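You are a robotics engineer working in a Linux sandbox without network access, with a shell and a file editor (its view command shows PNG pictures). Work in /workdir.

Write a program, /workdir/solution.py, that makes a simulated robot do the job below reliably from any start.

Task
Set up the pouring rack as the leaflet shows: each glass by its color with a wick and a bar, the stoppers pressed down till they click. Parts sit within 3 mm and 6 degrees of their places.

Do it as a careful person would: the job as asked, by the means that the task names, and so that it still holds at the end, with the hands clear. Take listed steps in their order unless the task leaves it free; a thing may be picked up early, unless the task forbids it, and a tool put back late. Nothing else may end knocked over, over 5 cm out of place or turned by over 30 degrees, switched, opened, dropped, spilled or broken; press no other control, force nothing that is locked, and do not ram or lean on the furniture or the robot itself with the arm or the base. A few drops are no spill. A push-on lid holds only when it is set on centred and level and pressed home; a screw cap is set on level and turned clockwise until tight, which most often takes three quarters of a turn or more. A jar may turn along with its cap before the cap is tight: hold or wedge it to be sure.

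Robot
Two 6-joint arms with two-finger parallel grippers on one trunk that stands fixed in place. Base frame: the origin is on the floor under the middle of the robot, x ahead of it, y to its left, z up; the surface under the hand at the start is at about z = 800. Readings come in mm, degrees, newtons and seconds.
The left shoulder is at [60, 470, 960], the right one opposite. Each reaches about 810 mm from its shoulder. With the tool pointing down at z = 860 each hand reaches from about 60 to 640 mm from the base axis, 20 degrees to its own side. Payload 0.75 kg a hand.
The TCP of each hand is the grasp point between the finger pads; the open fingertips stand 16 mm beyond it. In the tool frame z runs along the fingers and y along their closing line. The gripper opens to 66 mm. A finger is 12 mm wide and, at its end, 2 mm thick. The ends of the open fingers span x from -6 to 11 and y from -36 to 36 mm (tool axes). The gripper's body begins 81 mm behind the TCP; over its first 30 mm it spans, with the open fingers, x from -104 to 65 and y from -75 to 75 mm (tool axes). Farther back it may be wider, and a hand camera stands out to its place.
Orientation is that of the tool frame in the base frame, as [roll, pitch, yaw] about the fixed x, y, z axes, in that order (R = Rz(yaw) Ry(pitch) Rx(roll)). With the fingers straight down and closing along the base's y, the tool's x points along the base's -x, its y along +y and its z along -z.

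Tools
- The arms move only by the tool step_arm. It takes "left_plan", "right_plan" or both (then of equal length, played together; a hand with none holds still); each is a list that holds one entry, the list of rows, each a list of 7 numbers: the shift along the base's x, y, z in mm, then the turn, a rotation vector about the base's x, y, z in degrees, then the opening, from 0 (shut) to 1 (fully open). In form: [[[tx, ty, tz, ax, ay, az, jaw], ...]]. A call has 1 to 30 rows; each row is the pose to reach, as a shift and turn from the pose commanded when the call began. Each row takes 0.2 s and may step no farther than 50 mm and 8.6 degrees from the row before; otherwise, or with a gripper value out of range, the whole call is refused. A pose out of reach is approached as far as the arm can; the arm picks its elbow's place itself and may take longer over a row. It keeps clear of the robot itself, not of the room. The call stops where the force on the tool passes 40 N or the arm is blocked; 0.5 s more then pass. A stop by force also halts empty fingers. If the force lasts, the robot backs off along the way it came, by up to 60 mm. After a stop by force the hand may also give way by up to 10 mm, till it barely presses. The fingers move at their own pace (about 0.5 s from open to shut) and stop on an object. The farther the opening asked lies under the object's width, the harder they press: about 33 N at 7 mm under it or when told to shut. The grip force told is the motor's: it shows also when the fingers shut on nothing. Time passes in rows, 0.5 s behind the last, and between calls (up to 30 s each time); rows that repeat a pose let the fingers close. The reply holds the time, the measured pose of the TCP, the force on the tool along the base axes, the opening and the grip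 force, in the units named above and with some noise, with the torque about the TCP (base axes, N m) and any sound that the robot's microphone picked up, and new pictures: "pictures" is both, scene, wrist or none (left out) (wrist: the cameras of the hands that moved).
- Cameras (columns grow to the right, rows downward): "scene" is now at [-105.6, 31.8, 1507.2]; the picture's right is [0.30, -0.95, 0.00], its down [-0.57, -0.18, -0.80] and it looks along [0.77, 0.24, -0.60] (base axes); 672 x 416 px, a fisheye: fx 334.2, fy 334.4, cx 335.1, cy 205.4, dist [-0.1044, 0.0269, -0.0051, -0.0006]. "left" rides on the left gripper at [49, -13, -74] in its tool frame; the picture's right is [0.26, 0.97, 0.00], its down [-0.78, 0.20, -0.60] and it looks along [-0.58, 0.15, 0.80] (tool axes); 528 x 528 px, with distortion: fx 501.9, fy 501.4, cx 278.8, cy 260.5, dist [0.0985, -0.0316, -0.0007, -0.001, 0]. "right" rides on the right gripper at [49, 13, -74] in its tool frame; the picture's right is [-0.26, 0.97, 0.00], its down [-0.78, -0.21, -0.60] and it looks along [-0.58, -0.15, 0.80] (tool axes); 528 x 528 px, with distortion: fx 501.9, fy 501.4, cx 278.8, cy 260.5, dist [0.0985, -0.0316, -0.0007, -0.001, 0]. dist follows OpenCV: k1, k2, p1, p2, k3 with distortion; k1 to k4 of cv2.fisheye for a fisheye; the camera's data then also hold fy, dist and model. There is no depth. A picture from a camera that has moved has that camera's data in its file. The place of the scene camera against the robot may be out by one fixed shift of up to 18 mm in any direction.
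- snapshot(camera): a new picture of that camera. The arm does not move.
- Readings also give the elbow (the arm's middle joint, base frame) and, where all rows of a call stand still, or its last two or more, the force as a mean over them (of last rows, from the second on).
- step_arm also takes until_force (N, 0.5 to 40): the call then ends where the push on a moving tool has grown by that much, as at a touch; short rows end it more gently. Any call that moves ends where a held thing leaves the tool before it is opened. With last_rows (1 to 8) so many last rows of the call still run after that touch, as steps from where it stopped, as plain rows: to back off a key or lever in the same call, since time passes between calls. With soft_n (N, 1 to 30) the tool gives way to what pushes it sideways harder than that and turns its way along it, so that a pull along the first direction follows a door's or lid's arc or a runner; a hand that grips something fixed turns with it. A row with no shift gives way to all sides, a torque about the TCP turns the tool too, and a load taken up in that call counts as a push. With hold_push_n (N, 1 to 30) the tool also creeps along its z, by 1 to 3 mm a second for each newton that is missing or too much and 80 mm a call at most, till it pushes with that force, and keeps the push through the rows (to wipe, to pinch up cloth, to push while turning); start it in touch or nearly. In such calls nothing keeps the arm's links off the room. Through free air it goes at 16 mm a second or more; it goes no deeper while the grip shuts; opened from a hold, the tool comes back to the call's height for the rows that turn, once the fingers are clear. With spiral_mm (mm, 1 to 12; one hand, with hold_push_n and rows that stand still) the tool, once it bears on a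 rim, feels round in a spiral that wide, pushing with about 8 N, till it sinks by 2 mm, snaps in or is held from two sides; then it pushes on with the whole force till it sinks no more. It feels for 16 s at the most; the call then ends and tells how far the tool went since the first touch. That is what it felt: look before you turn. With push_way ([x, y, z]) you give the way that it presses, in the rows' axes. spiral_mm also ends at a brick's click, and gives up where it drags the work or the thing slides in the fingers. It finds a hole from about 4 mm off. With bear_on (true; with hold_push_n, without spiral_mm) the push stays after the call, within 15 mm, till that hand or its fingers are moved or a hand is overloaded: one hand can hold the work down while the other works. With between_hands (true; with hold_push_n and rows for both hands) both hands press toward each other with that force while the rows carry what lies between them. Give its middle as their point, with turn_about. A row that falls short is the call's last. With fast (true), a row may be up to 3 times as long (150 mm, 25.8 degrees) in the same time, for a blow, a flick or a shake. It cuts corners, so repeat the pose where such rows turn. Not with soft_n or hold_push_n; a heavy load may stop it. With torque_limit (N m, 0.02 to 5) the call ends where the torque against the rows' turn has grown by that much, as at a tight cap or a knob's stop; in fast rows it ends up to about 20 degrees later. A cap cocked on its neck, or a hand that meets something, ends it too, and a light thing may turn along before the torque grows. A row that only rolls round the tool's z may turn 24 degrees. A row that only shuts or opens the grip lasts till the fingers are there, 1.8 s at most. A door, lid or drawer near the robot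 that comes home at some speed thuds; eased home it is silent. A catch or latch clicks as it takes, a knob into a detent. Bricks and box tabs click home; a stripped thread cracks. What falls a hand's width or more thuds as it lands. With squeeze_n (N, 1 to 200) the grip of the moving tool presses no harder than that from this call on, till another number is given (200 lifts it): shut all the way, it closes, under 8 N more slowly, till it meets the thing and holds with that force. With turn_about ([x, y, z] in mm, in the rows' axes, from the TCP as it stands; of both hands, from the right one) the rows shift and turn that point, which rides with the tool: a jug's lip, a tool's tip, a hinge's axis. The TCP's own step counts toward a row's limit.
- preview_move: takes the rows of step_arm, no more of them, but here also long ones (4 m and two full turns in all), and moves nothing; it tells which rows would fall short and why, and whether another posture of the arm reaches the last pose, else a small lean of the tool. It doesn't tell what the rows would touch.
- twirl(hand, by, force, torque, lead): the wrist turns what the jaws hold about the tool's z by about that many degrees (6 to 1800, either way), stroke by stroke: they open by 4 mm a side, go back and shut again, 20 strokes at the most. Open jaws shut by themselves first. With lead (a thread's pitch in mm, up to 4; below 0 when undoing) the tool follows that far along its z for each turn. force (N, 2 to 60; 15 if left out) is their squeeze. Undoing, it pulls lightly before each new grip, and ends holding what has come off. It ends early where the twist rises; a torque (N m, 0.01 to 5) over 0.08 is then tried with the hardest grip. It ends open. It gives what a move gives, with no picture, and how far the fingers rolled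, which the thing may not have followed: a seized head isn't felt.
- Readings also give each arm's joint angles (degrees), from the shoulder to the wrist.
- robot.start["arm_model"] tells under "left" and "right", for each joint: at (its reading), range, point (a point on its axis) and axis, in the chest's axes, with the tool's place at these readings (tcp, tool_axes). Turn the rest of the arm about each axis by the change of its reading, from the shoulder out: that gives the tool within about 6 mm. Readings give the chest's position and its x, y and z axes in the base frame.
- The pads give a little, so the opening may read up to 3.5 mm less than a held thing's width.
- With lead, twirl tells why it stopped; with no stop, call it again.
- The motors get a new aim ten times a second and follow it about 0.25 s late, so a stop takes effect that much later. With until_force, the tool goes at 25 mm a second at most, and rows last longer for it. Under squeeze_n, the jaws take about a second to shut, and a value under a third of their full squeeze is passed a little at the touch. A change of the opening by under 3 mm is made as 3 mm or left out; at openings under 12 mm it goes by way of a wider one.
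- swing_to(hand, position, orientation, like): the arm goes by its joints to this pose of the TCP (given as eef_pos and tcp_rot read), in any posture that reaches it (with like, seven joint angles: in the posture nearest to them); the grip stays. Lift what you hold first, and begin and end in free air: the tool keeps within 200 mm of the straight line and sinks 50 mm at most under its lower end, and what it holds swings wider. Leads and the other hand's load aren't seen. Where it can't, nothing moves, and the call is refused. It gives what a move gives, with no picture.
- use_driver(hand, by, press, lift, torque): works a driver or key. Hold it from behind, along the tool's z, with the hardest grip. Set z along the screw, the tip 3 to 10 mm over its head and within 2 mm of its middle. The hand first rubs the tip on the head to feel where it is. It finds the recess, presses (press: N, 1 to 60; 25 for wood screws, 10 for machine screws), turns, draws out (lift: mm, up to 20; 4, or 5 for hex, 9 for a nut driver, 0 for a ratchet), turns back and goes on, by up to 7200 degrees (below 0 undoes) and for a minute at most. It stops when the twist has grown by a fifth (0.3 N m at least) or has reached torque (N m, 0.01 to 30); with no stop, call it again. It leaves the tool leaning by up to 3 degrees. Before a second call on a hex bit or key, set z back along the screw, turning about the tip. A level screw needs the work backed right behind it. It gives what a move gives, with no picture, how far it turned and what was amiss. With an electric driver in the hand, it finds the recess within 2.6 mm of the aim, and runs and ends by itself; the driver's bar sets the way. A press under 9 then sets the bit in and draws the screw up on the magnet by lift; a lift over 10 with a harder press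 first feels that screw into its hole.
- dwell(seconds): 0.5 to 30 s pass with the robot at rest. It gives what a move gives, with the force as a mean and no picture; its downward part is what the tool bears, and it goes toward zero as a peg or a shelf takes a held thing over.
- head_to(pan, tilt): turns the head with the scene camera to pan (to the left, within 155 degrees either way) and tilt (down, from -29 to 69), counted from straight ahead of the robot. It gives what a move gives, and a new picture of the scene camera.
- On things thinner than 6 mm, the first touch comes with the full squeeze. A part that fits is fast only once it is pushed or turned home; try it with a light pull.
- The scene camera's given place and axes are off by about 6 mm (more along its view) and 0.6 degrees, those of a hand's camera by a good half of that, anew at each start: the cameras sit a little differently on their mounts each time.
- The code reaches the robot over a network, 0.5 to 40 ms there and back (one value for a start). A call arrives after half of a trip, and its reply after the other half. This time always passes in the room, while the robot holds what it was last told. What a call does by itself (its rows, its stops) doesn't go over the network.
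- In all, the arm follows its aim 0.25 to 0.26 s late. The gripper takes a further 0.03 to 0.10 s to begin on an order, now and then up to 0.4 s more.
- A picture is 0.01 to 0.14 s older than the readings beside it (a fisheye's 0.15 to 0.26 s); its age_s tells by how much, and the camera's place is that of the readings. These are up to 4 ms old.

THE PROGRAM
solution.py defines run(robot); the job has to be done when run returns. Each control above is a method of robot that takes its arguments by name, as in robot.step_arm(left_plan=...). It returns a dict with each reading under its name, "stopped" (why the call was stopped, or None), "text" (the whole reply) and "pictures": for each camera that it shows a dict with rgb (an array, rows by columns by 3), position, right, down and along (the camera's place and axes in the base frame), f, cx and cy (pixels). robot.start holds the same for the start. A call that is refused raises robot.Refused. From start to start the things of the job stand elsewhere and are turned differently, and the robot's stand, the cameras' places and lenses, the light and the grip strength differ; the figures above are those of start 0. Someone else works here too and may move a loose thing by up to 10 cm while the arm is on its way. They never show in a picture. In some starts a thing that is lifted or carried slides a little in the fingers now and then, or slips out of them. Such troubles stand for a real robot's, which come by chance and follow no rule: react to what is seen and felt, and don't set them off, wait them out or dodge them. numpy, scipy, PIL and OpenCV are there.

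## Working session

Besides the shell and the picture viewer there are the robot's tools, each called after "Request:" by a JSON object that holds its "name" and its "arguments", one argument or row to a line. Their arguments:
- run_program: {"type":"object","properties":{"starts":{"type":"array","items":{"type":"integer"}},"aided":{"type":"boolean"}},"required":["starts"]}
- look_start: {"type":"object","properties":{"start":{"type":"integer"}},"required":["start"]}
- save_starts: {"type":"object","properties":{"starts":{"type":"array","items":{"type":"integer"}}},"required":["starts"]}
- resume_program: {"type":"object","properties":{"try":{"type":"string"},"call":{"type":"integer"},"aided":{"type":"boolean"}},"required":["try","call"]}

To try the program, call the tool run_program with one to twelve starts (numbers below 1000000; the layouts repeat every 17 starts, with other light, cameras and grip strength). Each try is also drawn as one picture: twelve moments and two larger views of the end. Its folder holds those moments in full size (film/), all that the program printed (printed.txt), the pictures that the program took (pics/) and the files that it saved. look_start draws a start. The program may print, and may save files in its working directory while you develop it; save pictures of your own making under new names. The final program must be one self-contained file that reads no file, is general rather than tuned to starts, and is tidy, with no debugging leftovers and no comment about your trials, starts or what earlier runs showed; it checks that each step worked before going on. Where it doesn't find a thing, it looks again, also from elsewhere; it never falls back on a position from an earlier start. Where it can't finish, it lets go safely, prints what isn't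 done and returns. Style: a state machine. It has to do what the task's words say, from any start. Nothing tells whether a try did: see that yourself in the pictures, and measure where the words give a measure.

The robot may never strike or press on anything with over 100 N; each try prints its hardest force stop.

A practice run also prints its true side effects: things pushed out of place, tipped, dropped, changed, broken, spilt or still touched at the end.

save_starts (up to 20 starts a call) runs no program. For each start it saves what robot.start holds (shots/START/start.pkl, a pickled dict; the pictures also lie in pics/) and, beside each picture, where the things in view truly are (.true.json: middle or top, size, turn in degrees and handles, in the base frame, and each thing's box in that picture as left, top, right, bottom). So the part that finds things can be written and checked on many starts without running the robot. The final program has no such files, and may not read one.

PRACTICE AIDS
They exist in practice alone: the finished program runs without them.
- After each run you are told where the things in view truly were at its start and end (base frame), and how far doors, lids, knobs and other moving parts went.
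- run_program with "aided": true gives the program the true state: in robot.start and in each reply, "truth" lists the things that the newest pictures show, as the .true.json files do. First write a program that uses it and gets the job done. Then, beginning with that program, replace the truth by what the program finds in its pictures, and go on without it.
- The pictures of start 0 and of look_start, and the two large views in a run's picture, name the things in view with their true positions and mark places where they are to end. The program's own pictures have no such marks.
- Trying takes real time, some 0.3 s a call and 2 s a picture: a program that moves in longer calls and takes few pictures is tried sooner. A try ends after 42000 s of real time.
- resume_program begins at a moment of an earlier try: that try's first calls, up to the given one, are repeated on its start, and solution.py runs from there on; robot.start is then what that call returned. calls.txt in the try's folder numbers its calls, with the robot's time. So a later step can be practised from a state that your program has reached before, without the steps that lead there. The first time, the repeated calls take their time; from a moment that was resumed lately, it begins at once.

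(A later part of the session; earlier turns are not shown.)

```bash
cd /workdir; cat src/70_job*
```

```text
# ------------------------------------------------------------------------------------- the job

class Job:
    """The state machine. Each state is a method that returns the next one; Trouble leads to `recover`."""

    PATIENCE, TIME_LIMIT = 30, 4000
    GOOD_SHIFT, GOOD_HEIGHT, GOOD_TURN = 2.3, 3.0, 4.5

    def __init__(self, robot):
        self.robot = robot
        self.arms = [Arm(robot, side) for side in ("left", "right")]
        self.bench, self.steps = Bench(), leaflet_steps()
        self.planner = Planner(self.bench, self.arms)
        self.arm = self.move = self.failed = self.doubted = None
        self.troubles, self.dead_ends, self.amiss = 0, 0, []

    def run(self):
        state = self.overview
        while state:
            try:
                state = state()
            except Trouble as trouble:
                print(f"{state.__name__}: {trouble}")
                self.failed, self.troubles = state, self.troubles + 1
                state = self.recover if self.troubles < self.PATIENCE + 5 and state != self.finish else None
        undone = [str(place) for step in self.steps for place in step if not place.part or place in self.amiss]
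        print("Not done: " + ", ".join(undone) if undone else "The rack is set up.")

    # ---- moving and looking

    def travel(self, T):
        if not (way := self.planner.way(self.arm, T)):
            raise Trouble(f"the {self.arm.side} arm has no free way")
        self.arm.follow(way)

    def use(self, arm):
        """Parks the arm that was at work, unless it goes on."""
        if self.arm and self.arm is not arm:
            self.travel(self.arm.parking)
        self.arm = arm

    def open_wide(self):
        """Opens the fingers all the way, after rising to where there is room for that."""
        arm, heights = self.arm, np.arange(0, 151, 25)
        if arm.opening < FULL_OPENING:
            bodies = [(fingers(round(FULL_OPENING)), np.eye(4), 10)]
            room = np.isfinite(crowding(arm.raised(arm.tool, heights), bodies, self.bench.obstacles()))
            if room.argmax():
                arm.rise(heights[room.argmax()])
            arm.grip(FULL_OPENING)

    def looks_from(self, tools):
        """The views from those of some tool poses that there is a way to."""
        for T in tools:
            if way := self.planner.way(self.arm, T):
                self.arm.follow(way)
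                yield self.arm.look()

    def look_at(self, points, around, *but):
        """Two close views of some points, from above the tool pose `around`."""
        views = list(self.looks_from(self.planner.vantages(self.arm, around, points, self.bench.solids(*but))))
        if len(views) < 2:
            raise Trouble(f"the {self.arm.side} arm has no place to look from")
        return views

    def look_over(self, arm, spots, distance=300):
        """Views of all that stands on some spots."""
        self.use(arm)
        self.open_wide()
        return list(self.looks_from(self.planner.tour(arm, spots[self.bench.in_front(spots)], distance)))

    def look_at_rack(self, count):
        return self.looks_from(map(self.arm.cal.tool, self.planner.rack_views(self.arm, count)))

    def refit(self, part, views, shift, lean):
        """Looks for a part of the rack near where it was last seen."""
        fit = Fit(part.shape, part.pose, unsure(part.kind, part.pose, shift, lean, 4), views, self.bench.solids(part))
        if fit.matched > 0.45:
            part.pose = fit.pose
        return fit.matched > 0.45

    def steer(self, point, target, leeway):
        """Brings a point of the held part down on a target, and checks by a look that it is there."""
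        arm, move = self.arm, self.move
        self.travel(pose(target + 30 * Z, move.to[:3, :3]) @ pose(-point) @ inv(arm.hold))
        for _ in range(5):
            hold = arm.hold
            arm.close_in(arm.held(point), target, (move.to @ inv(hold))[:3, :3], 18)
            arm.look()
            if norm(untwist(inv(hold) @ arm.hold)) > 7:
                raise Trouble(f"the {arm.part} has slid in the fingers")
            if norm(arm.off(arm.held(point), target)[:2]) < leeway:
                return
        raise Trouble(f"the {arm.part} does not come over its place")

    # ---- states

    def overview(self):
        """Finds the rack, the mats and the leaflet with the head's camera."""
        for arm in (*self.arms, None):
            self.use(arm)
        for pan, tilt_ in ((0, 48), (-12, 54), (12, 42)):
            picture = self.robot.head_to(pan=pan, tilt=tilt_)["pictures"]["scene"]
            view = View(picture, camera_pose(picture))
            rack = find_rack(view, (400, -40), 240, range(0, 360, 4))
            view.pose[2, 3] += TABLE - rack.pose[2, 3]
            mats = [find_mat(view, rack.pose[:2, 3] + [0, side * 300]) for side in (1, -1)]
            leaflet = Fit(LEAFLET, shifted(mats[1].pose, [130, 25, 0]), doubt([15, 25, 0.1, 0.1, 1, 4]), [view])
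            if min(fit.matched for fit in (rack, *mats, leaflet)) > 0.5:
                self.bench.rack, self.bench.leaflet, *self.bench.mats = (
                    upright([*fit.pose[:2, 3], TABLE], heading(fit.pose[:3, 0])) for fit in (rack, leaflet, *mats))
                return self.calibrate
        raise Trouble("the rack and the mats are not found")

    def calibrate(self):
        """Each arm learns from pictures of the rack where its tool truly is. They show the dots' colours, too."""
        rack = self.bench.rack
        for arm in reversed(self.arms):
            self.use(arm)
            views = []
            for view in self.look_at_rack(12):
                doubtful = 1 + 4 * (len(arm.cal.sightings) < 3)
                fit = find_rack(view, rack[:2, 3], 15 * doubtful, heading(rack[:3, 0]) + np.arange(-6, 7, 3),
                                TABLE + np.arange(-doubtful, doubtful + 1) * 7, (4, 4, 6, 2, 2, 2))
                if fit.matched > 0.55:
                    arm.cal.add(arm.q, rack, inv(view.pose) @ fit.pose, fit.covariance)
                    view.pose = rack @ inv(fit.pose) @ view.pose
                    views.append(view)
            if len(views) < 7:
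                raise Trouble(f"the {arm.side} hand's camera does not show the rack")
        self.bench.dots = {seat: colour(views, apply(rack, ring(np.r_[at, RACK_TOP], 4, 2)[:, :3]), ())
                           for seat, at in DOTS.items()}
        return self.survey

    def survey(self):
        """Looks over both mats for the parts."""
        mats, views = self.bench.mats, []
        for i, arm in enumerate(self.arms):
            tour = self.look_over(arm, apply(mats[i], np.mgrid[-160:161:40, -220:221:40, 4:5].reshape(3, -1).T))
            mats[i] = Fit(MAT, mats[i], doubt([4, 4, 1, 0.2, 0.2, 1]), tour).pose
            views += tour
        take_stock(self.bench, views)
        return self.choose

    def search(self):
        """Looks for missing parts where they were last seen and all over, then again from nearer; or gives them up."""
        bench = self.bench
        areas = [(mat[:3, 3], 280) for mat in bench.mats] + [(bench.rack[:3, 3], 220)]
        kinds = [part.centre for part in bench.lost or bench.parts if part.kind in bench.missing()]
        areas.sort(key=lambda area: norm(area[0] - (kinds[-1] if kinds else bench.mats[1][:3, 3])))
        areas = [(part.centre, 120) for part in bench.lost] + areas
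        for distance, (centre, radius) in itertools.product((280, 200), areas):
            grid = np.mgrid[-1:1:11j, -1:1:11j, 0:1].reshape(3, -1).T
            spots = np.r_[centre[:2], TABLE + 4] + radius * grid[norm(grid, axis=1) < 1.1]
            arm = min(self.arms, key=lambda arm: norm(centre - arm.kin.shoulder))
            take_stock(bench, self.look_over(arm, spots, distance), fallen=distance < 280)
            if not bench.missing() or self.arm.clock > self.TIME_LIMIT:
                break
        bench.written_off += bench.missing()
        return self.choose

    def audit(self):
        """Finds the rack anew, and counts as lost what is no longer seen in the seat that is in doubt."""
        bench, place, self.doubted = self.bench, self.doubted, None
        self.open_wide()
        views, yaws = list(self.look_at_rack(5)), heading(bench.rack[:3, 0]) + np.arange(-40, 41, 4)
        fits = [Fit(RACK, find_rack(view, bench.rack[:2, 3], 120, yaws).pose, doubt([2, 2, 1, 0.1, 0.1, 1]), views)
                for view in views]
        if fits and (fit := max(fits, key=lambda fit: fit.matched)).matched > 0.45:
            moved = upright([*fit.pose[:2, 3], TABLE], heading(fit.pose[:3, 0])) @ inv(bench.rack)
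            bench.rack = moved @ bench.rack
            for part in bench.parts:
                part.pose = moved @ part.pose if part.place else part.pose
        above = []
        while place := place.below:
            above.append(place)
            if place.part and not self.refit(place.part, views, 3, 4):
                bench.lose(place.part)
                while above:
                    above.pop().vacate()
        return self.choose

    def choose(self):
        """Decides on the next move, in the leaflet's order. What lies amiss on the rack comes first."""
        bench, planner, self.move = self.bench, self.planner, None
        if self.troubles >= self.PATIENCE or self.arm.clock > self.TIME_LIMIT:
            return self.finish
        if self.doubted:
            return self.audit
        if bench.missing():
            return self.search
        bench.lost.clear()
        places = next(filter(None, ([place for place in step if not place.part] for step in self.steps)), None)
        if not places:
            return self.finish
        parts = [part for part in bench.loose() if part.kind is places[0].kind]
        for part in sorted(filter(bench.on_rack, bench.loose()), key=lambda part: -part.centre[2]):
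            self.move = self.move or (part in parts and planner.next_move([part], places)) or planner.aside(part)
        if parts and not self.move:
            self.move = planner.next_move(parts, places) or planner.clearing(parts, places)
        if self.move:
            return self.locate
        self.dead_ends += 1
        for part in parts:
            bench.lose(part)
        return self.search if parts and self.dead_ends < 3 else self.finish

    def locate(self):
        """Looks closely at the part, and sees whether anything has been moved."""
        move, part = self.move, self.move.part
        self.use(move.arm)
        self.open_wide()
        views = self.look_at(apply(part.pose, part.shape.skin), part.pose @ move.turn @ move.grip.pose, part)
        return self.choose if take_stock(self.bench, views) else self.pick

    def pick(self):
        """Takes a last look at the part, grips it, lifts it and checks that it is in the fingers."""
        arm, part, grip, things = self.arm, self.move.part, self.move.grip, self.bench.solids(self.move.part)
        T = self.bench.rested(part) @ self.move.turn @ grip.pose
        arm.grip(grip.opening)
        self.travel(shifted(T, 40 * Z))
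        if views := showing([arm.look()], part.shape, part.pose, things, 0.3):
            fit = Fit(part.shape, part.pose, unsure(part.kind, part.pose, 1.5, 1, 2), views, things)
            if fit.matched < 0.3 or norm((fit.pose - part.pose)[:2, 3]) > 4:
                self.bench.lose(part)
                return self.choose
        tips = apply(T, FINGERTIPS[None])[0]
        for leeway in (1.8, 2.2, 3.5):
            arm.close_in(FINGERTIPS, tips, T[:3, :3], 18)
            if arm.push > arm.TOUCH:
                raise Trouble(f"the fingers touch something on their way to the {part}")
            if norm(arm.off(FINGERTIPS, tips)) < leeway:
                break
        else:
            raise Trouble(f"the fingers do not get to the {part}")
        arm.grip(0)
        if arm.width < 1:
            self.bench.empty_grips.append((part.kind, part.pose))
        if not grip.fits(arm.width):
            raise Trouble(f"the fingers shut to {arm.width} mm on the {part}")
        arm.part, part.held = part, True
        arm.hold = arm.taken = inv(grip.pose @ twist(untwist(inv(T) @ arm.tool) * [1, 0, 1, 0, 1, 0]))
        arm.sounds.clear()
        arm.rise(50 if self.bench.on_rack(part) else 35)
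        arm.look()
        return self.carry

    def carry(self):
        """Takes the part to above its place, and measures that anew by the rack or by the seat's glass."""
        arm, move, bench = self.arm, self.move, self.bench
        kind, place = arm.part.kind, move.place
        if (T := self.planner.like_turn(move, move.to)) is None:
            return self.put_down
        move.to = T
        if not place:
            return self.insert
        around, self.doubted = shifted(T @ inv(arm.hold), kind.start * Z), place
        if place.below:
            glass = place.under(GLASS).part
            points = np.vstack([ring(RIM * Z, 25, 8)[:, :3], np.outer(np.arange(70, 106 if kind is not WICK else 0), Z)])
            views = self.look_at(apply(glass.pose, points), around, glass, place.under(WICK).part)
            if not self.refit(glass, views, 1.5, 0.3):
                raise Trouble(f"the {glass} is not seen in the rack")
            move.to[:3, 3] = apply(glass.pose, (place.local[2, 3] - RACK_FLOOR) * Z[None])[0]
        else:
            points = ring((RACK_TOP - RACK_FLOOR) * Z, 25 if place.seat else 6, 2)[:, :3]
            views = self.look_at(apply(T, points), around, RACK)
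            fit = Fit(RACK, bench.rack, doubt([2, 2, 1, 0.1, 0.1, 0.5]), views, bench.solids(RACK))
            if fit.matched < 0.45:
                raise Trouble("the rack is not seen")
            move.to[:3, 3] = (fit.pose @ place.local)[:3, 3]
        if kind.mouth is not None and not self.refit(place.under(WICK).part, views, 1, 1.5):
            raise Trouble(f"the {place.under(WICK)} is not seen")
        self.doubted = None
        return self.insert if kind.mouth is None else self.thread

    def thread(self):
        """Sets the hole of a bar or a stopper on the wick's tip."""
        arm, move, kind = self.arm, self.move, self.arm.part.kind
        tip = apply(move.place.under(WICK).part.pose, WICK_LENGTH * Z[None])[0]
        self.steer(kind.mouth, tip + 2 * Z, kind.leeway)
        arm.lower(arm.held(kind.mouth), tip - 9 * Z)
        if arm.off(arm.held(kind.mouth), tip)[2] < 5:
            raise Trouble(f"the {arm.part} does not go on the wick")
        return self.slide

    def slide(self):
        """Slides the part down the wick; a bar again, if it does not come to lie centred."""
        arm, to, kind = self.arm, self.move.to, self.arm.part.kind
        for _ in range(3):
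            arm.close_in(arm.held(0 * Z), to[:3, 3] + kind.entry * Z, (to @ inv(arm.hold))[:3, :3], 15)
            arm.lower(arm.held(0 * Z), to[:3, 3])
            if kind is STOPPER or norm(arm.off(arm.held(0 * Z), to[:3, 3])[:2]) < 1.4:
                break
        return self.seat

    def insert(self):
        """Brings the part to just above where it engages, and lowers it from there."""
        kind, move = self.arm.part.kind, self.move
        entry, leeway = (kind.entry, kind.leeway) if move.place else (4, 4)
        self.steer(0 * Z, move.to[:3, 3] + entry * Z, leeway)
        self.arm.lower(self.arm.held(0 * Z), move.to[:3, 3])
        return self.seat

    def seat(self):
        """Presses the part home: a stopper till it clicks, others lightly, feeling for the hole where they catch."""
        arm, move = self.arm, self.move

        def left():
            return -arm.off(arm.held(0 * Z), move.to[:3, 3])[2]

        if move.place and arm.part.kind is STOPPER:
            arm.press(33, lambda: "snap" in arm.sounds)
            arm.let_up()
            if "snap" not in arm.sounds:
                raise Trouble("the stopper does not click")
            return self.release
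        arm.press(4, lambda: left() < 2)
        if left() > 2.5 and move.place and arm.part.kind in (GLASS, MARKER):
            arm.feel_in(3 + move.attempts)
        arm.let_up()
        if left() > 2.5:
            arm.look()
        if left() > (3 if move.place and arm.part.kind is not WICK else 7):
            raise Trouble(f"the {arm.part} stops {left():.0f} mm above its place")
        return self.release

    def release(self):
        """Lets the part go and draws the fingers back."""
        arm, move, part = self.arm, self.move, self.arm.part_with()
        if move.place:
            move.place.fill(part)
        arm.grip(move.grip.opening)
        arm.rise(45)
        return self.verify if move.place else self.choose

    def verify(self):
        """Checks that the part stays in its place, and that a bar is on its wick. Else it is to be set anew.

        A stopper that has clicked is fast on its wick and cannot be.
        """
        move, part, place = self.move, self.move.part, self.move.place
        self.open_wide()
        views = self.look_at(apply(move.to, part.shape.skin), move.to @ inv(self.arm.hold), part)
        part.pose = move.to
        seen = self.refit(part, views, 2, 3)
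        error = untwist(pose(-part.shape.centre) @ inv(move.to) @ part.pose @ pose(part.shape.centre))
        shift, height, turn = norm(error[:2]), abs(error[2]), norm(error[3:])
        if part.kind is STOPPER:
            if not seen or shift > 3:
                self.amiss.append(place)
        elif not seen:
            place.vacate()
            self.bench.lose(part)
            raise Trouble(f"the {place} is not seen in its place")
        elif shift > self.GOOD_SHIFT or height > self.GOOD_HEIGHT or turn > self.GOOD_TURN:
            place.vacate()
            raise Trouble(f"the {place} is off by {np.hypot(shift, height):.1f} mm and {turn:.1f} degrees")
        elif part.kind is BAR:
            wick = place.below.part
            if not self.refit(wick, views, 1, 2) or norm((inv(wick.pose) @ part.pose)[:2, 3]) > 3:
                place.vacate()
                self.doubted = place
                raise Trouble(f"the {place} is not on its wick")
        return self.choose

    def put_down(self):
        """Finds a free spot for the part in the hand, so that it can be gripped anew."""
        arm, move = self.arm, self.move
        arm.part.pose = arm.tool @ arm.hold
        for T in self.planner.relays(arm.part):
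            if (T := self.planner.like_turn(move, T)) is not None:
                move.to, move.place = T, None
                return self.insert
        return self.let_go

    def let_go(self):
        """Lowers the part over the roomiest free spot till it touches, however it is held, and opens the fingers."""
        arm, part = self.arm, self.arm.part
        spots, room = self.bench.free_spots(part)
        spot = spots[np.argmax(np.minimum(room, 90) - abs(norm(spots - arm.kin.shoulder, axis=1) - 450) / 3)]
        R = about(Z, heading(spot - arm.kin.shoulder) - arm.q[0]) @ arm.tool[:3, :3]
        lowest = min(apply(arm.hold, part.shape.skin), key=lambda point: (R @ point)[2])
        self.travel(pose(spot + 40 * Z - R @ lowest, R))
        arm.close_in(lowest, spot + 12 * Z, R, 18)
        arm.lower(lowest, spot - 6 * Z)
        self.bench.lose(arm.part_with())
        arm.grip(FULL_OPENING)
        arm.rise(45)
        return self.choose

    def recover(self):
        """Backs off, sees whether the part is still in the hand, and decides how to go on."""
        arm, move = self.arm, self.move
        if arm and arm.part and arm.part.kind is STOPPER and "snap" in arm.sounds:
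            return self.release
        if arm and arm.part and not move.grip.fits(arm.width):
            self.bench.lose(arm.part_with())
        if arm:
            if move and not arm.part and arm.opening < move.grip.opening:
                arm.grip(move.grip.opening)
            arm.rise(45)
        if arm and arm.part:
            move.attempts += 2 if self.doubted and move.place else 1
            if move.attempts > 6 or self.troubles >= self.PATIENCE:
                return self.let_go
            if move.attempts < 4:
                arm.look()
                return self.carry
            self.planner.setbacks[move.place, arm, move.grip] += 3
            return self.put_down
        if self.failed == self.release and move.place:
            return self.verify
        if not self.bench.parts:
            return self.overview if self.troubles < 3 else self.finish
        if move:
            self.planner.setbacks[move.part, arm, move.grip] += 3
            if move.part in self.bench.loose() and self.bench.phantom(move.part.kind, move.part.pose):
                self.bench.lose(move.part)
        return self.choose

    def finish(self):
        """Takes the hands clear."""
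        self.use(None)


def run(robot):
    Job(robot).run()
```

```bash
cd /workdir; cat src/40_arm*; cat src/60_plan*
```

```text
# -------------------------------------------------------------------------------------- arms

class Kinematics:
    """An arm as its motors read it. With all joints at zero it points straight up."""

    def __init__(self, model, chest):
        points = np.array(model["point"]) + chest
        self.shoulder = points[1]
        upper = points[3] - points[1]
        self.upper = norm(upper)
        self.crank = np.degrees(np.arctan2(norm(upper[:2]), upper[2])) - model["at"][1]
        self.fore = norm(points[5] - points[3])
        self.hand = norm(np.array(model["tcp"]) + chest - points[5])

    def frames(self, q):
        """Joint axes, elbow, wrist and tool pose."""
        waist = about(Z, q[..., 0])
        fore = waist @ about(Y, q[..., 1] + q[..., 2])
        rolled = fore @ about(Z, q[..., 3])
        tool = rolled @ about(Y, q[..., 4]) @ about(Z, q[..., 5])
        elbow = self.shoulder + self.upper * (waist @ about(Y, q[..., 1] + self.crank))[..., 2]
        wrist = elbow + self.fore * fore[..., 2]
        axes = np.stack([waist[..., 2], waist[..., 1], waist[..., 1],
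                         fore[..., 2], rolled[..., 1], tool[..., 2]], -2)
        return axes, elbow, wrist, pose(wrist + self.hand * tool[..., 2], tool)

    def forward(self, q):
        return self.frames(q)[3]

    def inverse(self, T):
        """Joints for tool poses; beyond its reach the arm comes out stretched."""
        d = T[..., :3, 3] - self.hand * T[..., :3, 2] - self.shoulder
        out, up = norm(d[..., :2], axis=-1), d[..., 2]
        cosine = (out ** 2 + up ** 2 - self.upper ** 2 - self.fore ** 2) / (2 * self.upper * self.fore)
        bend = np.arccos(np.clip(cosine, -1, 1))
        raised = np.arctan2(out, up) - np.arctan2(self.fore * np.sin(bend), self.upper + self.fore * np.cos(bend))
        waist, shoulder, elbow = heading(d), np.degrees(raised) - self.crank, np.degrees(bend) + self.crank
        M = np.swapaxes(about(Z, waist) @ about(Y, shoulder + elbow), -1, -2) @ T[..., :3, :3]
        return np.stack([waist, shoulder, elbow, heading(M[..., :2, 2]), tilt(M),
                         np.degrees(np.arctan2(M[..., 2, 1], -M[..., 2, 0]))], -1)

    def sinking(self, q):
        """Per mm that the wrist sinks, how it moves outward by the elbow alone and by the shoulder alone."""
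        axes, elbow, wrist, _ = self.frames(q)
        ways = [unit(np.cross(axes[..., 1, :], wrist - pivot)) for pivot in (elbow, self.shoulder)]
        return [way / np.maximum(-way[..., 2:], 0.3) * [1, 1, 0] for way in ways]

    def way_down(self, q):
        """Per mm of height, whence the tool comes down with all its main joints turning forward."""
        by_elbow, by_shoulder = self.sinking(q)
        share = 0.4 / np.maximum(norm(by_elbow - by_shoulder, axis=-1, keepdims=True), 0.8)
        return Z - share * by_elbow - (1 - share) * by_shoulder - 0.12 * about(Z, q[..., 0])[..., 1]

    def torques(self, q, force):
        """Torques (N m) about the joints of a force on the tool."""
        axes, elbow, wrist, tool = self.frames(q)
        levers = tool[:3, 3] - [self.shoulder, self.shoulder, elbow, wrist, wrist, wrist]
        return (axes * np.cross(levers, force)).sum(-1) / 1000

    def gravity(self, q):
        """Rough torques (N m) of the arm's weight about its joints."""
        axes, elbow, wrist, tool = self.frames(q)
        masses = [(1, 0.8, 0.3 * self.shoulder + 0.7 * elbow), (2, 0.63, 0.45 * elbow + 0.55 * wrist),
                  (5, 0.72, apply(tool, np.array([[-12.0, 0, -115]]))[..., 0, :])]
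        pivots = [self.shoulder, self.shoulder, elbow, wrist, wrist, wrist]
        torques = np.zeros(q.shape)
        for last, mass, centre in masses:
            for j in range(1, last + 1):
                moment = np.cross(centre - pivots[j], -9.81e-3 * mass * Z)
                torques[..., j] += (axes[..., j, :] * moment).sum(-1)
        return torques


class Calibration:
    """Where the tool and its camera truly are, learnt from pictures of the rack.

    The parameters are the arm's stand (6), joint offsets (6), give per N m (6) and camera mount (6).
    """

    SPREAD = np.array([12, 12, 3, .3, .3, 1.5, .1, 2, 2, 2, 2, 2,
                       .01, .15, .2, .5, .5, .01, 3, 3, 3, .35, .35, .35])
    UNEXPLAINED = np.diag([.2, .2, .2, .05, .05, .05]) ** 2

    def __init__(self, kinematics, mount):
        self.kin, self.nominal_mount = kinematics, mount
        self.params = np.zeros(24)
        self.sightings = []

    def stand(self, params):
        return pose(self.kin.shoulder) @ twist(params[..., :6]) @ pose(-self.kin.shoulder)

    def flex(self, q, params):
        return params[..., 6:12] + params[..., 12:18] * self.kin.gravity(q)

    def tool(self, q, params=None):
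        params = self.params if params is None else params
        return self.stand(params) @ self.kin.forward(q + self.flex(q, params))

    def mount(self, params=None):
        return self.nominal_mount @ twist((self.params if params is None else params)[..., 18:])

    def joints(self, T):
        """The readings at which the tool truly is at T."""
        q = true = self.kin.inverse(inv(self.stand(self.params)) @ T)
        for _ in range(2):
            q = true - self.flex(q, self.params)
        return q

    def add(self, q, known, seen, covariance):
        """Learns from a thing at a known pose that the camera saw at `seen` (camera axes) at the readings q."""
        self.sightings.append((q, known, inv(seen), inv(np.linalg.cholesky(covariance + self.UNEXPLAINED))))
        q, known, unseen, weight = (np.array(column) for column in zip(*self.sightings))
        for _ in range(3):
            trials = (self.params + np.vstack([np.zeros(24), 1e-3 * np.eye(24)]))[:, None]
            errors = untwist(unseen @ inv(self.tool(q, trials) @ self.mount(trials)) @ known)
            errors = np.einsum("nij,tnj->tni", weight, errors)
            misfit = (errors[0] ** 2).sum(-1, keepdims=True)
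            errors *= (1 + misfit / max(25, 4 * np.median(misfit))) ** -0.5
            slope = (errors[1:] - errors[0]).reshape(24, -1) / 1e-3
            normal = slope @ slope.T + np.diag(self.SPREAD ** -2)
            self.params = self.params - np.linalg.solve(
                normal, slope @ errors[0].ravel() + self.params * self.SPREAD ** -2)


class Trouble(Exception):
    """A step did not go as planned."""


class Arm:
    """Moves one arm to true poses, making up for its sag and for most of the friction in its joints."""

    LOWEST = np.array([-168, -98, 27, -150, 15, -171])
    HIGHEST = np.array([168, 66, 160, 150, 121, 171])
    EASE = np.array([5, 4, 9, 20, 5, 4])
    PACE = np.array([4, 4, 5, 7, 6, 8])
    SAG = np.array([0, 0.16, 0.2, 0.4, 0.4, 0])
    FRICTION = np.array([0.12, 0.05, 0.3, 0.15, 0.15, 0.25])
    FRICTION_PER_LOAD = np.array([0, 0.09, 0, 0, 0, 0])
    TOUCH = 3.5

    def __init__(self, robot, side):
        self.robot, self.side = robot, side
        model, chest = robot.start["arm_model"][side], np.array(robot.start["chest position"])
        tool = pose(model["tcp"] + chest, Rotation.from_matrix(np.transpose(model["tool_axes"])).as_matrix())
        self.picture = robot.start["pictures"][side]
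        self.kin = Kinematics(model, chest)
        self.cal = Calibration(self.kin, inv(tool) @ camera_pose(self.picture))
        self.parking = pose(self.kin.shoulder * [1, 0.92, 1] + [170, 0, 140], pointing(180, 0))
        self.play, self.opening = np.zeros(6), FULL_OPENING
        self.part = self.hold = self.taken = None
        self.sounds, self.unopposed = [], 2.0
        self.read(robot.start)

    def read(self, reply):
        R = Rotation.from_euler("xyz", reply[self.side + "_tcp_rot"], degrees=True).as_matrix()
        self.q = self.kin.inverse(pose(reply[self.side + "_eef_pos"], R))
        self.width, self.clock = reply[self.side + "_grip_width"], reply["clock"]
        self.force = reply.get(self.side + "_mean force", reply[self.side + "_wrist_force"])[2]
        if reply.get("heard"):
            self.sounds.append(reply["heard"])

    @property
    def tool(self):
        return self.cal.tool(self.q)

    @property
    def load(self):
        """The shape that it holds, if any, with its pose in the tool frame."""
        return [(self.part.shape, self.hold)] if self.part else []

    @property
    def riders(self):
        """What its camera has in front of it."""
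        back = inv(self.cal.mount())
        return [(shape, back @ T) for shape, T in [(fingers(round(self.width)), np.eye(4)), *self.load]]

    @property
    def push(self):
        """How much harder it bears down than on its last way down through free air."""
        return self.force - self.unopposed

    def strain(self, q):
        """How near postures are to the ends of the joints' ranges; infinite beyond them."""
        room = np.minimum(q - self.LOWEST, self.HIGHEST - q) / self.EASE
        return np.where(room < 0, np.inf, 1.5 * np.exp(-abs(room))).sum(-1)

    def aim(self, q, push=0.0):
        """The pose to command for the joints to get to q from the side that they come from, and to push down there."""
        torque = self.kin.gravity(q)
        friction = self.FRICTION + self.FRICTION_PER_LOAD * abs(torque)
        torque = torque + self.kin.torques(q, push * Z)
        return self.kin.forward(q - self.SAG * torque + friction * self.play)

    def command(self, rows, rest=2, **how):
        rows = [[*map(float, row), self.opening / FULL_OPENING] for row in [*rows, *[rows[-1]] * rest]]
        try:
            reply = self.robot.step_arm(**{self.side + "_plan": [rows]}, **how)
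        except self.robot.Refused as refusal:
            raise Trouble(f"a move of the {self.side} arm was refused: {refusal}") from None
        self.read(reply)
        if reply["stopped"] and "spiral_mm" not in how:
            raise Trouble(f"the {self.side} arm stopped: {reply['stopped']}")

    def follow(self, path, turning=True, push=0.0):
        """Goes through a list of joint readings; without `turning` by shifts alone, which are more exact."""
        aims, previous = [self.aim(self.q)], self.q
        for done, q in enumerate(path, 1):
            self.play = np.clip(self.play + (q - previous) / 0.1, -1, 1)
            aim, previous = self.aim(q, push * done / len(path)), q
            if not turning:
                aim = shifted(aims[0], (aim - aims[0])[:3] @ [0, 0, -self.kin.hand, 1])
            aims.extend(line(aims[-1], aim, 48, 8.3))
        for first in range(0, len(aims) - 1, 20):
            origin, poses = aims[first], np.array(aims[first + 1:first + 21])
            rows = np.c_[poses[:, :3, 3] - origin[:3, 3], rotvec(poses[:, :3, :3] @ origin[:3, :3].T)]
            self.command(rows.round(4), rest=2 * (first + 21 >= len(aims)))

    def straight(self, *stops, step=10.0):
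        """The joint readings along straight lines from one of some tool poses to the next."""
        return [q for a, b in zip(stops, stops[1:]) for q in self.cal.joints(line(a, b, step))]

    def swing(self, start, end):
        """The joint readings along a gently started and ended move from one posture to another."""
        count = int(1.3 * (abs(end - start) / self.PACE).max()) + 1
        return start + (end - start) * (1 - np.cos(np.pi * np.arange(1, count + 1) / count))[:, None] / 2

    def raised(self, T, height):
        """Tool poses so much higher, drawn toward the shoulder as far as the arm's reach demands."""
        T = shifted(T, np.multiply.outer(height, Z))
        wrist = T[..., :3, 3] - self.kin.hand * T[..., :3, 2] - self.cal.stand(self.cal.params)[:3] @ [*self.kin.shoulder, 1]
        out = wrist * [1, 1, 0]
        excess = norm(out, axis=-1) - np.sqrt((self.kin.upper + self.kin.fore - 9) ** 2 - wrist[..., 2] ** 2)
        return shifted(T, -np.maximum(excess, 0)[..., None] * unit(out))

    def rise(self, height):
        self.follow(self.straight(self.tool, self.raised(self.tool, height)))

    def off(self, point, target):
        """The way from a point of the tool frame to a target."""
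        return target - apply(self.tool, point[None])[0]

    def edge_on(self, shift):
        """Makes as much of a small shift as takes neither shoulder nor elbow back, where friction would hold them."""
        out, sink = about(Z, self.q[0])[:, 0], max(-shift[2], 0)
        allowed = np.clip(shift @ out, *(sink * way @ out for way in self.kin.sinking(self.q)))
        shift = np.r_[shift[:2], -sink] + (allowed - shift @ out) * out
        self.follow(self.straight(self.tool, shifted(self.tool, shift), step=8), turning=False)

    def close_in(self, point, target, R, height):
        """Brings a point of the tool frame down on a target from so high above it, with the tool's axes at R.

        It stops short where it touches something.
        """
        T = pose(target - R @ point, R)
        way = self.kin.way_down(self.cal.joints(T))
        top = shifted(T, height * way)
        self.follow(self.straight(self.tool, shifted(top, 6 * Z), top, shifted(T, 0.6 * height * way)))
        self.unopposed = min(self.force, self.unopposed + 1.5)
        for share in (0.3, 0.12, 0):
            if self.push < self.TOUCH:
                self.edge_on(self.off(point, target + share * height * way))

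    def lower(self, point, target):
        """Takes a point of the tool frame down to a target in short steps, or till it touches something."""
        height = -self.off(point, target)[2]
        for aim in np.linspace(height, 0, int(max(height, 0) / 4.5) + 2)[1:]:
            if self.push < self.TOUCH:
                self.edge_on(self.off(point, target + aim * Z))

    def press(self, most, done):
        """Pushes down ever harder till done() or with so many N."""
        for _ in range(most // 2):
            if not done() and self.push < most:
                self.follow([self.q] * 2, push=4)

    def feel_in(self, width):
        """Feels round for the hole whose rim the part bears on."""
        self.command([np.zeros(6)], hold_push_n=8, spiral_mm=width, push_way=[0, 0, -1])

    def let_up(self):
        for _ in range(3):
            if self.push > 3:
                self.follow([self.q] * 2, push=-self.push)

    def grip(self, opening):
        if opening != self.opening:
            self.opening = opening
            self.command([np.zeros(6)])

    def look(self):
        self.picture = self.robot.snapshot(camera=self.side)["pictures"][self.side]
        view = View(self.picture, self.tool @ self.cal.mount(), self.riders[:1])
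        if self.part:
            self.check_hold(view)
            view.riders = self.riders
        return view

    def check_hold(self, view):
        """Finds how the part sits in the fingers. It counts as slid or swung only where that fits clearly better."""
        best, taken = 0.5, self.taken
        for slide, swing, handicap in ((0.6, 1.2, 0), (3, 3, 0.12), (8, 15, 0.22)):
            prior = doubt([slide, 0.3, slide, 0.5, swing, 0.7], inv(taken) @ pose(FINGERTIPS - 6 * Z))
            fit = Fit(self.part.shape, self.tool @ taken, prior, [view], clues=30)
            if fit.matched - handicap > best and (not handicap or len(fit.edges[0]) > 25):
                best, self.hold = fit.matched - handicap, inv(self.tool) @ fit.pose
                self.taken = self.hold if handicap else taken

    def part_with(self):
        """Notes that it no longer holds its part, which is where it was last held."""
        part, self.part = self.part, None
        part.pose, part.held = self.tool @ self.hold, False
        return part

    def held(self, point):
        """Where a point of the held part is in the tool frame."""
        return apply(self.hold, point[None])[0]


# ---------------------------------------------------------------------------------- planning

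class Move:
    """One carry: an arm takes a part by a grip and sets it down at a pose, which may be a place in the rack."""

    def __init__(self, arm, part, grip, turn, to, place):
        self.arm, self.part, self.grip, self.turn, self.to, self.place = arm, part, grip, turn, to, place
        self.attempts = 0


class Planner:
    """Chooses grips, ways and viewpoints that are within the arms' reach and clear of the things."""

    RELAY = 2.5

    def __init__(self, bench, arms):
        self.bench, self.arms = bench, arms
        self.setbacks = Counter()

    def rate(self, arm, part, T, holds, grip):
        """The cost of having the part at T, for each of its like turns and each of some tool poses in its frame."""
        tools = (T @ part.kind.turns)[:, None] @ holds
        q = arm.cal.joints(tools)
        slant = arm.kin.way_down(q) * 18
        costs = np.maximum(arm.strain(q), arm.strain(arm.cal.joints(shifted(tools, slant + 45 * Z))))
        things, left = self.bench.obstacles(part), np.isfinite(costs)
        costs[left] += 0.2 * crowding(tools[left], [(fingers(round(grip.width)), np.eye(4), 0.3)], things)
        bodies = [(HAND, np.eye(4), 7), (fingers(round(grip.opening)), np.eye(4), 1.2)]
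        for share, height in ((0, 0), (1, 0), (0.3, 0), (0.6, 0), (1, 25), (0, 35)):
            left = np.isfinite(costs)
            passed = shifted(tools, share * slant + height * Z)[left]
            costs[left] += 0.28 * crowding(passed, bodies, [(part.shape, T), *things])
        return costs

    def table(self, part, T):
        """The costs of having the part at T, by arm, like turn and grip."""
        grips = part.kind.grips
        costs = np.zeros((len(self.arms), len(part.kind.turns), len(grips)))
        for opening in {grip.opening for grip in grips}:
            which = [i for i, grip in enumerate(grips) if grip.opening == opening]
            for row, arm in zip(costs, self.arms):
                row[:, which] = self.rate(arm, part, T, np.array([grips[i].pose for i in which]), grips[which[0]])
        return costs

    def source(self, part):
        part.pose = self.bench.rested(part)
        setbacks = [[self.setbacks[part, arm, grip] for grip in part.kind.grips] for arm in self.arms]
        return self.table(part, part.pose) + np.array(setbacks)[:, None]

    def target(self, part, place):
        faults = [[grip.fault + self.setbacks[place, arm, grip] for grip in part.kind.grips] for arm in self.arms]
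        return self.table(part, self.bench.rack @ place.local).min(1) + faults

    def relays(self, part):
        """Poses to put a part down at on its way: first those that both arms reach, then roomy ones."""
        spots, room = self.bench.free_spots(part)
        reach = np.array([norm((spots - arm.kin.shoulder)[:, :2], axis=1) for arm in self.arms])
        near = reach[np.argmin([norm(part.centre - arm.kin.shoulder) for arm in self.arms])]
        for costs in (reach.max(0) - np.minimum(room, 50), abs(near - 430) / 3 - np.minimum(room, 110)):
            for _ in range(min(4, len(spots))):
                spot = spots[costs.argmin()]
                costs = costs + 1e3 * (norm(spots - spot, axis=1) < 35)
                for rest in part.kind.rests[:1 + (tilt(part.pose) > 25)]:
                    spun = part.kind.round and tilt(rest) < 45
                    for yaw in range(0, 1 if spun else 360 if tilt(rest) > 45 else 180, 45):
                        yield upright(spot, yaw) @ rest

    def first_move(self, part, source, targets):
        """The first move on the cheapest way to one of some places (with their costs), by relays if need be."""
        stops = [(self.bench.rack @ place.local, place, costs, 0.0) for place, costs in targets]
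        if min((source.min(1) + costs).min() for _, costs in targets) > self.RELAY + 3:
            relays = [(T, self.table(part, T).min(1)) for T in self.relays(part)]
            for _ in range(2):
                onward = np.min([costs + rest for _, _, costs, rest in stops], 0)
                stops += [(T, None, costs, (costs + onward).min() + self.RELAY) for T, costs in relays]
        totals = np.array([source + costs[:, None] + rest for _, _, costs, rest in stops])
        stop, arm, turn, grip = np.unravel_index(totals.argmin(), totals.shape)
        if np.isfinite(totals.min()):
            return Move(self.arms[arm], part, part.kind.grips[grip], part.kind.turns[turn], *stops[stop][:2])

    def next_move(self, parts, places):
        """A move toward filling one of the places with one of the parts; the hardest places come first."""
        sources = [self.source(part) for part in parts]
        targets = [self.target(parts[0], place) for place in places]
        costs = np.array([[min((source.min(1) + target).min(), 2 * self.RELAY + source.min() + target.min(), 50)
                           if part.seat in (None, place.seat) else 1e3 for target, place in zip(targets, places)]
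                          for source, part in zip(sources, parts)])
        pairs = zip(*linear_sum_assignment(costs))
        for i, j in sorted(pairs, key=lambda pair: sources[pair[0]].min() - 0.5 * min(targets[pair[1]].min(), 9)):
            if move := self.first_move(parts[i], sources[i], [(places[j], targets[j])]):
                return move

    def aside(self, part):
        """A move that takes a part out of the way."""
        source = self.source(part)
        for T in reversed(list(self.relays(part))):
            totals = source + self.table(part, T).min(1)[:, None]
            arm, turn, grip = np.unravel_index(totals.argmin(), totals.shape)
            if np.isfinite(totals.min()) and norm(T[:3, 3] - part.pose[:3, 3]) > 50:
                return Move(self.arms[arm], part, part.kind.grips[grip], part.kind.turns[turn], T, None)

    def clearing(self, parts, places):
        """A move that takes aside the part that keeps all of some parts from their places."""
        for other in sorted(self.bench.loose(), key=lambda other: min(norm(other.centre - part.centre) for part in parts)):
            other.held = True
            helps = other not in parts and self.next_move(parts, places)
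            other.held = False
            if helps and (move := self.aside(other)):
                return move

    def like_turn(self, move, T):
        """Of the poses like T, the best one at which to set down the part as it is held; or None."""
        costs = self.rate(move.arm, move.part, T, inv(move.arm.hold)[None], move.grip)[:, 0]
        return T @ move.part.kind.turns[costs.argmin()] if np.isfinite(costs.min()) else None

    def bodies(self, arm, least):
        shapes = [(HAND, np.eye(4)), (fingers(round(arm.width)), np.eye(4)), *arm.load]
        return [(shape, T, least) for shape, T in shapes]

    def unease(self, arm, tools, least):
        """The cost of tool poses in free air."""
        costs = arm.strain(arm.cal.joints(tools))
        left = np.isfinite(costs)
        costs[left] += 0.5 * crowding(tools[left], self.bodies(arm, least), self.bench.obstacles())
        return costs

    def way(self, arm, T):
        """Joint readings that lead straight up, over the things and straight down to a tool pose; or None."""
        things, heights = self.bench.obstacles(), np.array([0, 30, 60, 100, 150, 210.0])
        ups, downs = (np.array([end, *arm.raised(end, heights[1:])]) for end in (arm.tool, T))
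        for i, j in sorted(itertools.product(range(len(heights)), repeat=2), key=lambda pair: heights[list(pair)].sum()):
            start, end = arm.cal.joints(ups[i]), arm.cal.joints(downs[j])
            tools = arm.cal.tool(np.linspace(start, end, int(abs(end - start).max() / 1.5) + 2))
            far = np.min([norm(tools[:, :3, 3] - stop[:3, 3], axis=1) for stop in (arm.tool, T)], 0) > 70
            if all(np.isfinite(crowding(poses, self.bodies(arm, least), things)).all()
                   for poses, least in ((tools[far], 24), (tools[~far], 8))):
                return [*arm.straight(*ups[:i + 1], step=16), *arm.swing(start, end),
                        *arm.straight(*downs[j::-1], step=16)]

    def vantages(self, arm, around, points, things):
        """Two tool poses above `around` that show some points well, from different sides; the nearer one last."""
        offsets = np.mgrid[-44:45:22, -44:45:22, 25:126:25].reshape(3, -1).T
        tools = shifted(around, offsets)
        costs = self.unease(arm, tools, 9) + norm(offsets, axis=1) / 45
        tools, costs = tools[np.isfinite(costs)], costs[np.isfinite(costs)]
        if len(tools) < 2:
            return []
        cameras, points = tools @ arm.cal.mount(), points[::len(points) // 50 + 1]
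        shown = Lens(arm.picture, arm.riders).shows(cameras, points, things, border=25).mean(1)
        costs += 6 * (1 - shown / max(shown.max(), 0.01))
        sights = unit(cameras[:, :3, 3] - points.mean(0))
        parallax = np.degrees(norm(sights[:, None] - sights, axis=-1))
        pairs = 1.3 * costs + costs[:, None] + 4 * np.exp(-(parallax / 13) ** 2)
        return tools[list(np.unravel_index(pairs.argmin(), pairs.shape))]

    def outlooks(self, arm, aim, distances, leans):
        """Tool poses that have a point in the upper, free half of the picture; their postures and costs."""
        distance, lean, azimuth = np.array(list(itertools.product(distances, leans, range(0, 360, 15)))).T
        R, camera = pointing(azimuth, lean), arm.cal.mount()
        tools = pose(aim - np.einsum("nij,nj->ni", R, apply(camera, np.outer(distance, [0, -0.17, 1]))), R)
        costs = self.unease(arm, tools, 20)
        left = np.isfinite(costs)
        return tools[left], arm.cal.joints(tools[left]), costs[left]

    def rack_views(self, arm, count):
        """Postures, as unlike as may be, from which the arm sees the rack; in a handy order."""
        aim = self.bench.rack[:3, 3] + RACK_TOP * Z
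        _, q, costs = self.outlooks(arm, aim, (210, 250, 300), (-20, -5, 10, 25, 40))
        q, chosen = q[costs < max(2, np.median(costs))], [arm.q]
        for _ in range(count):
            chosen.append(q[norm((q[:, None] - chosen) / [1, 1, 1, 1.3, 1, 3], axis=-1).min(1).argmax()])
        return in_order(arm, chosen[1:])

    def tour(self, arm, spots, distance):
        """Tool poses from which all that stands on these spots is seen three times."""
        aims = spots[np.linspace(0, len(spots) - 1, 14).astype(int)]
        outlooks = [self.outlooks(arm, aim, (distance, distance + 50), (0, 18, 35)) for aim in aims]
        tools, q, costs = map(np.concatenate, zip(*outlooks))
        cameras, points = tools @ arm.cal.mount(), np.vstack([spots, spots + 90 * Z])
        shown = Lens(arm.picture, arm.riders).shows(cameras, points, border=25)
        shown &= norm(points - cameras[:, None, :3, 3], axis=-1) < distance + 100
        shown = shown.reshape(len(q), 2, -1)
        shown = np.c_[shown[:, 0], shown.all(1)]
        wanted, chosen = np.full(len(points), 3), []
        while len(q) and len(chosen) < 14:
            gains = shown @ np.maximum(wanted, 0) ** 2 / (1 + 0.15 * costs)
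            best = gains.argmax()
            if gains[best] < 0.06 * len(points):
                break
            chosen.append(q[best])
            wanted -= shown[best]
            shown[norm(cameras[:, :3, 3] - cameras[best, :3, 3], axis=1) < 50] = False
        return [arm.cal.tool(posture) for posture in in_order(arm, chosen)]


def in_order(arm, postures):
    """The postures, each followed by the nearest of those left."""
    ordered, left = [arm.q], list(postures)
    while left:
        ordered.append(left.pop(np.argmin([(abs(q - ordered[-1]) / arm.PACE).max() for q in left])))
    return np.array(ordered[1:])
```

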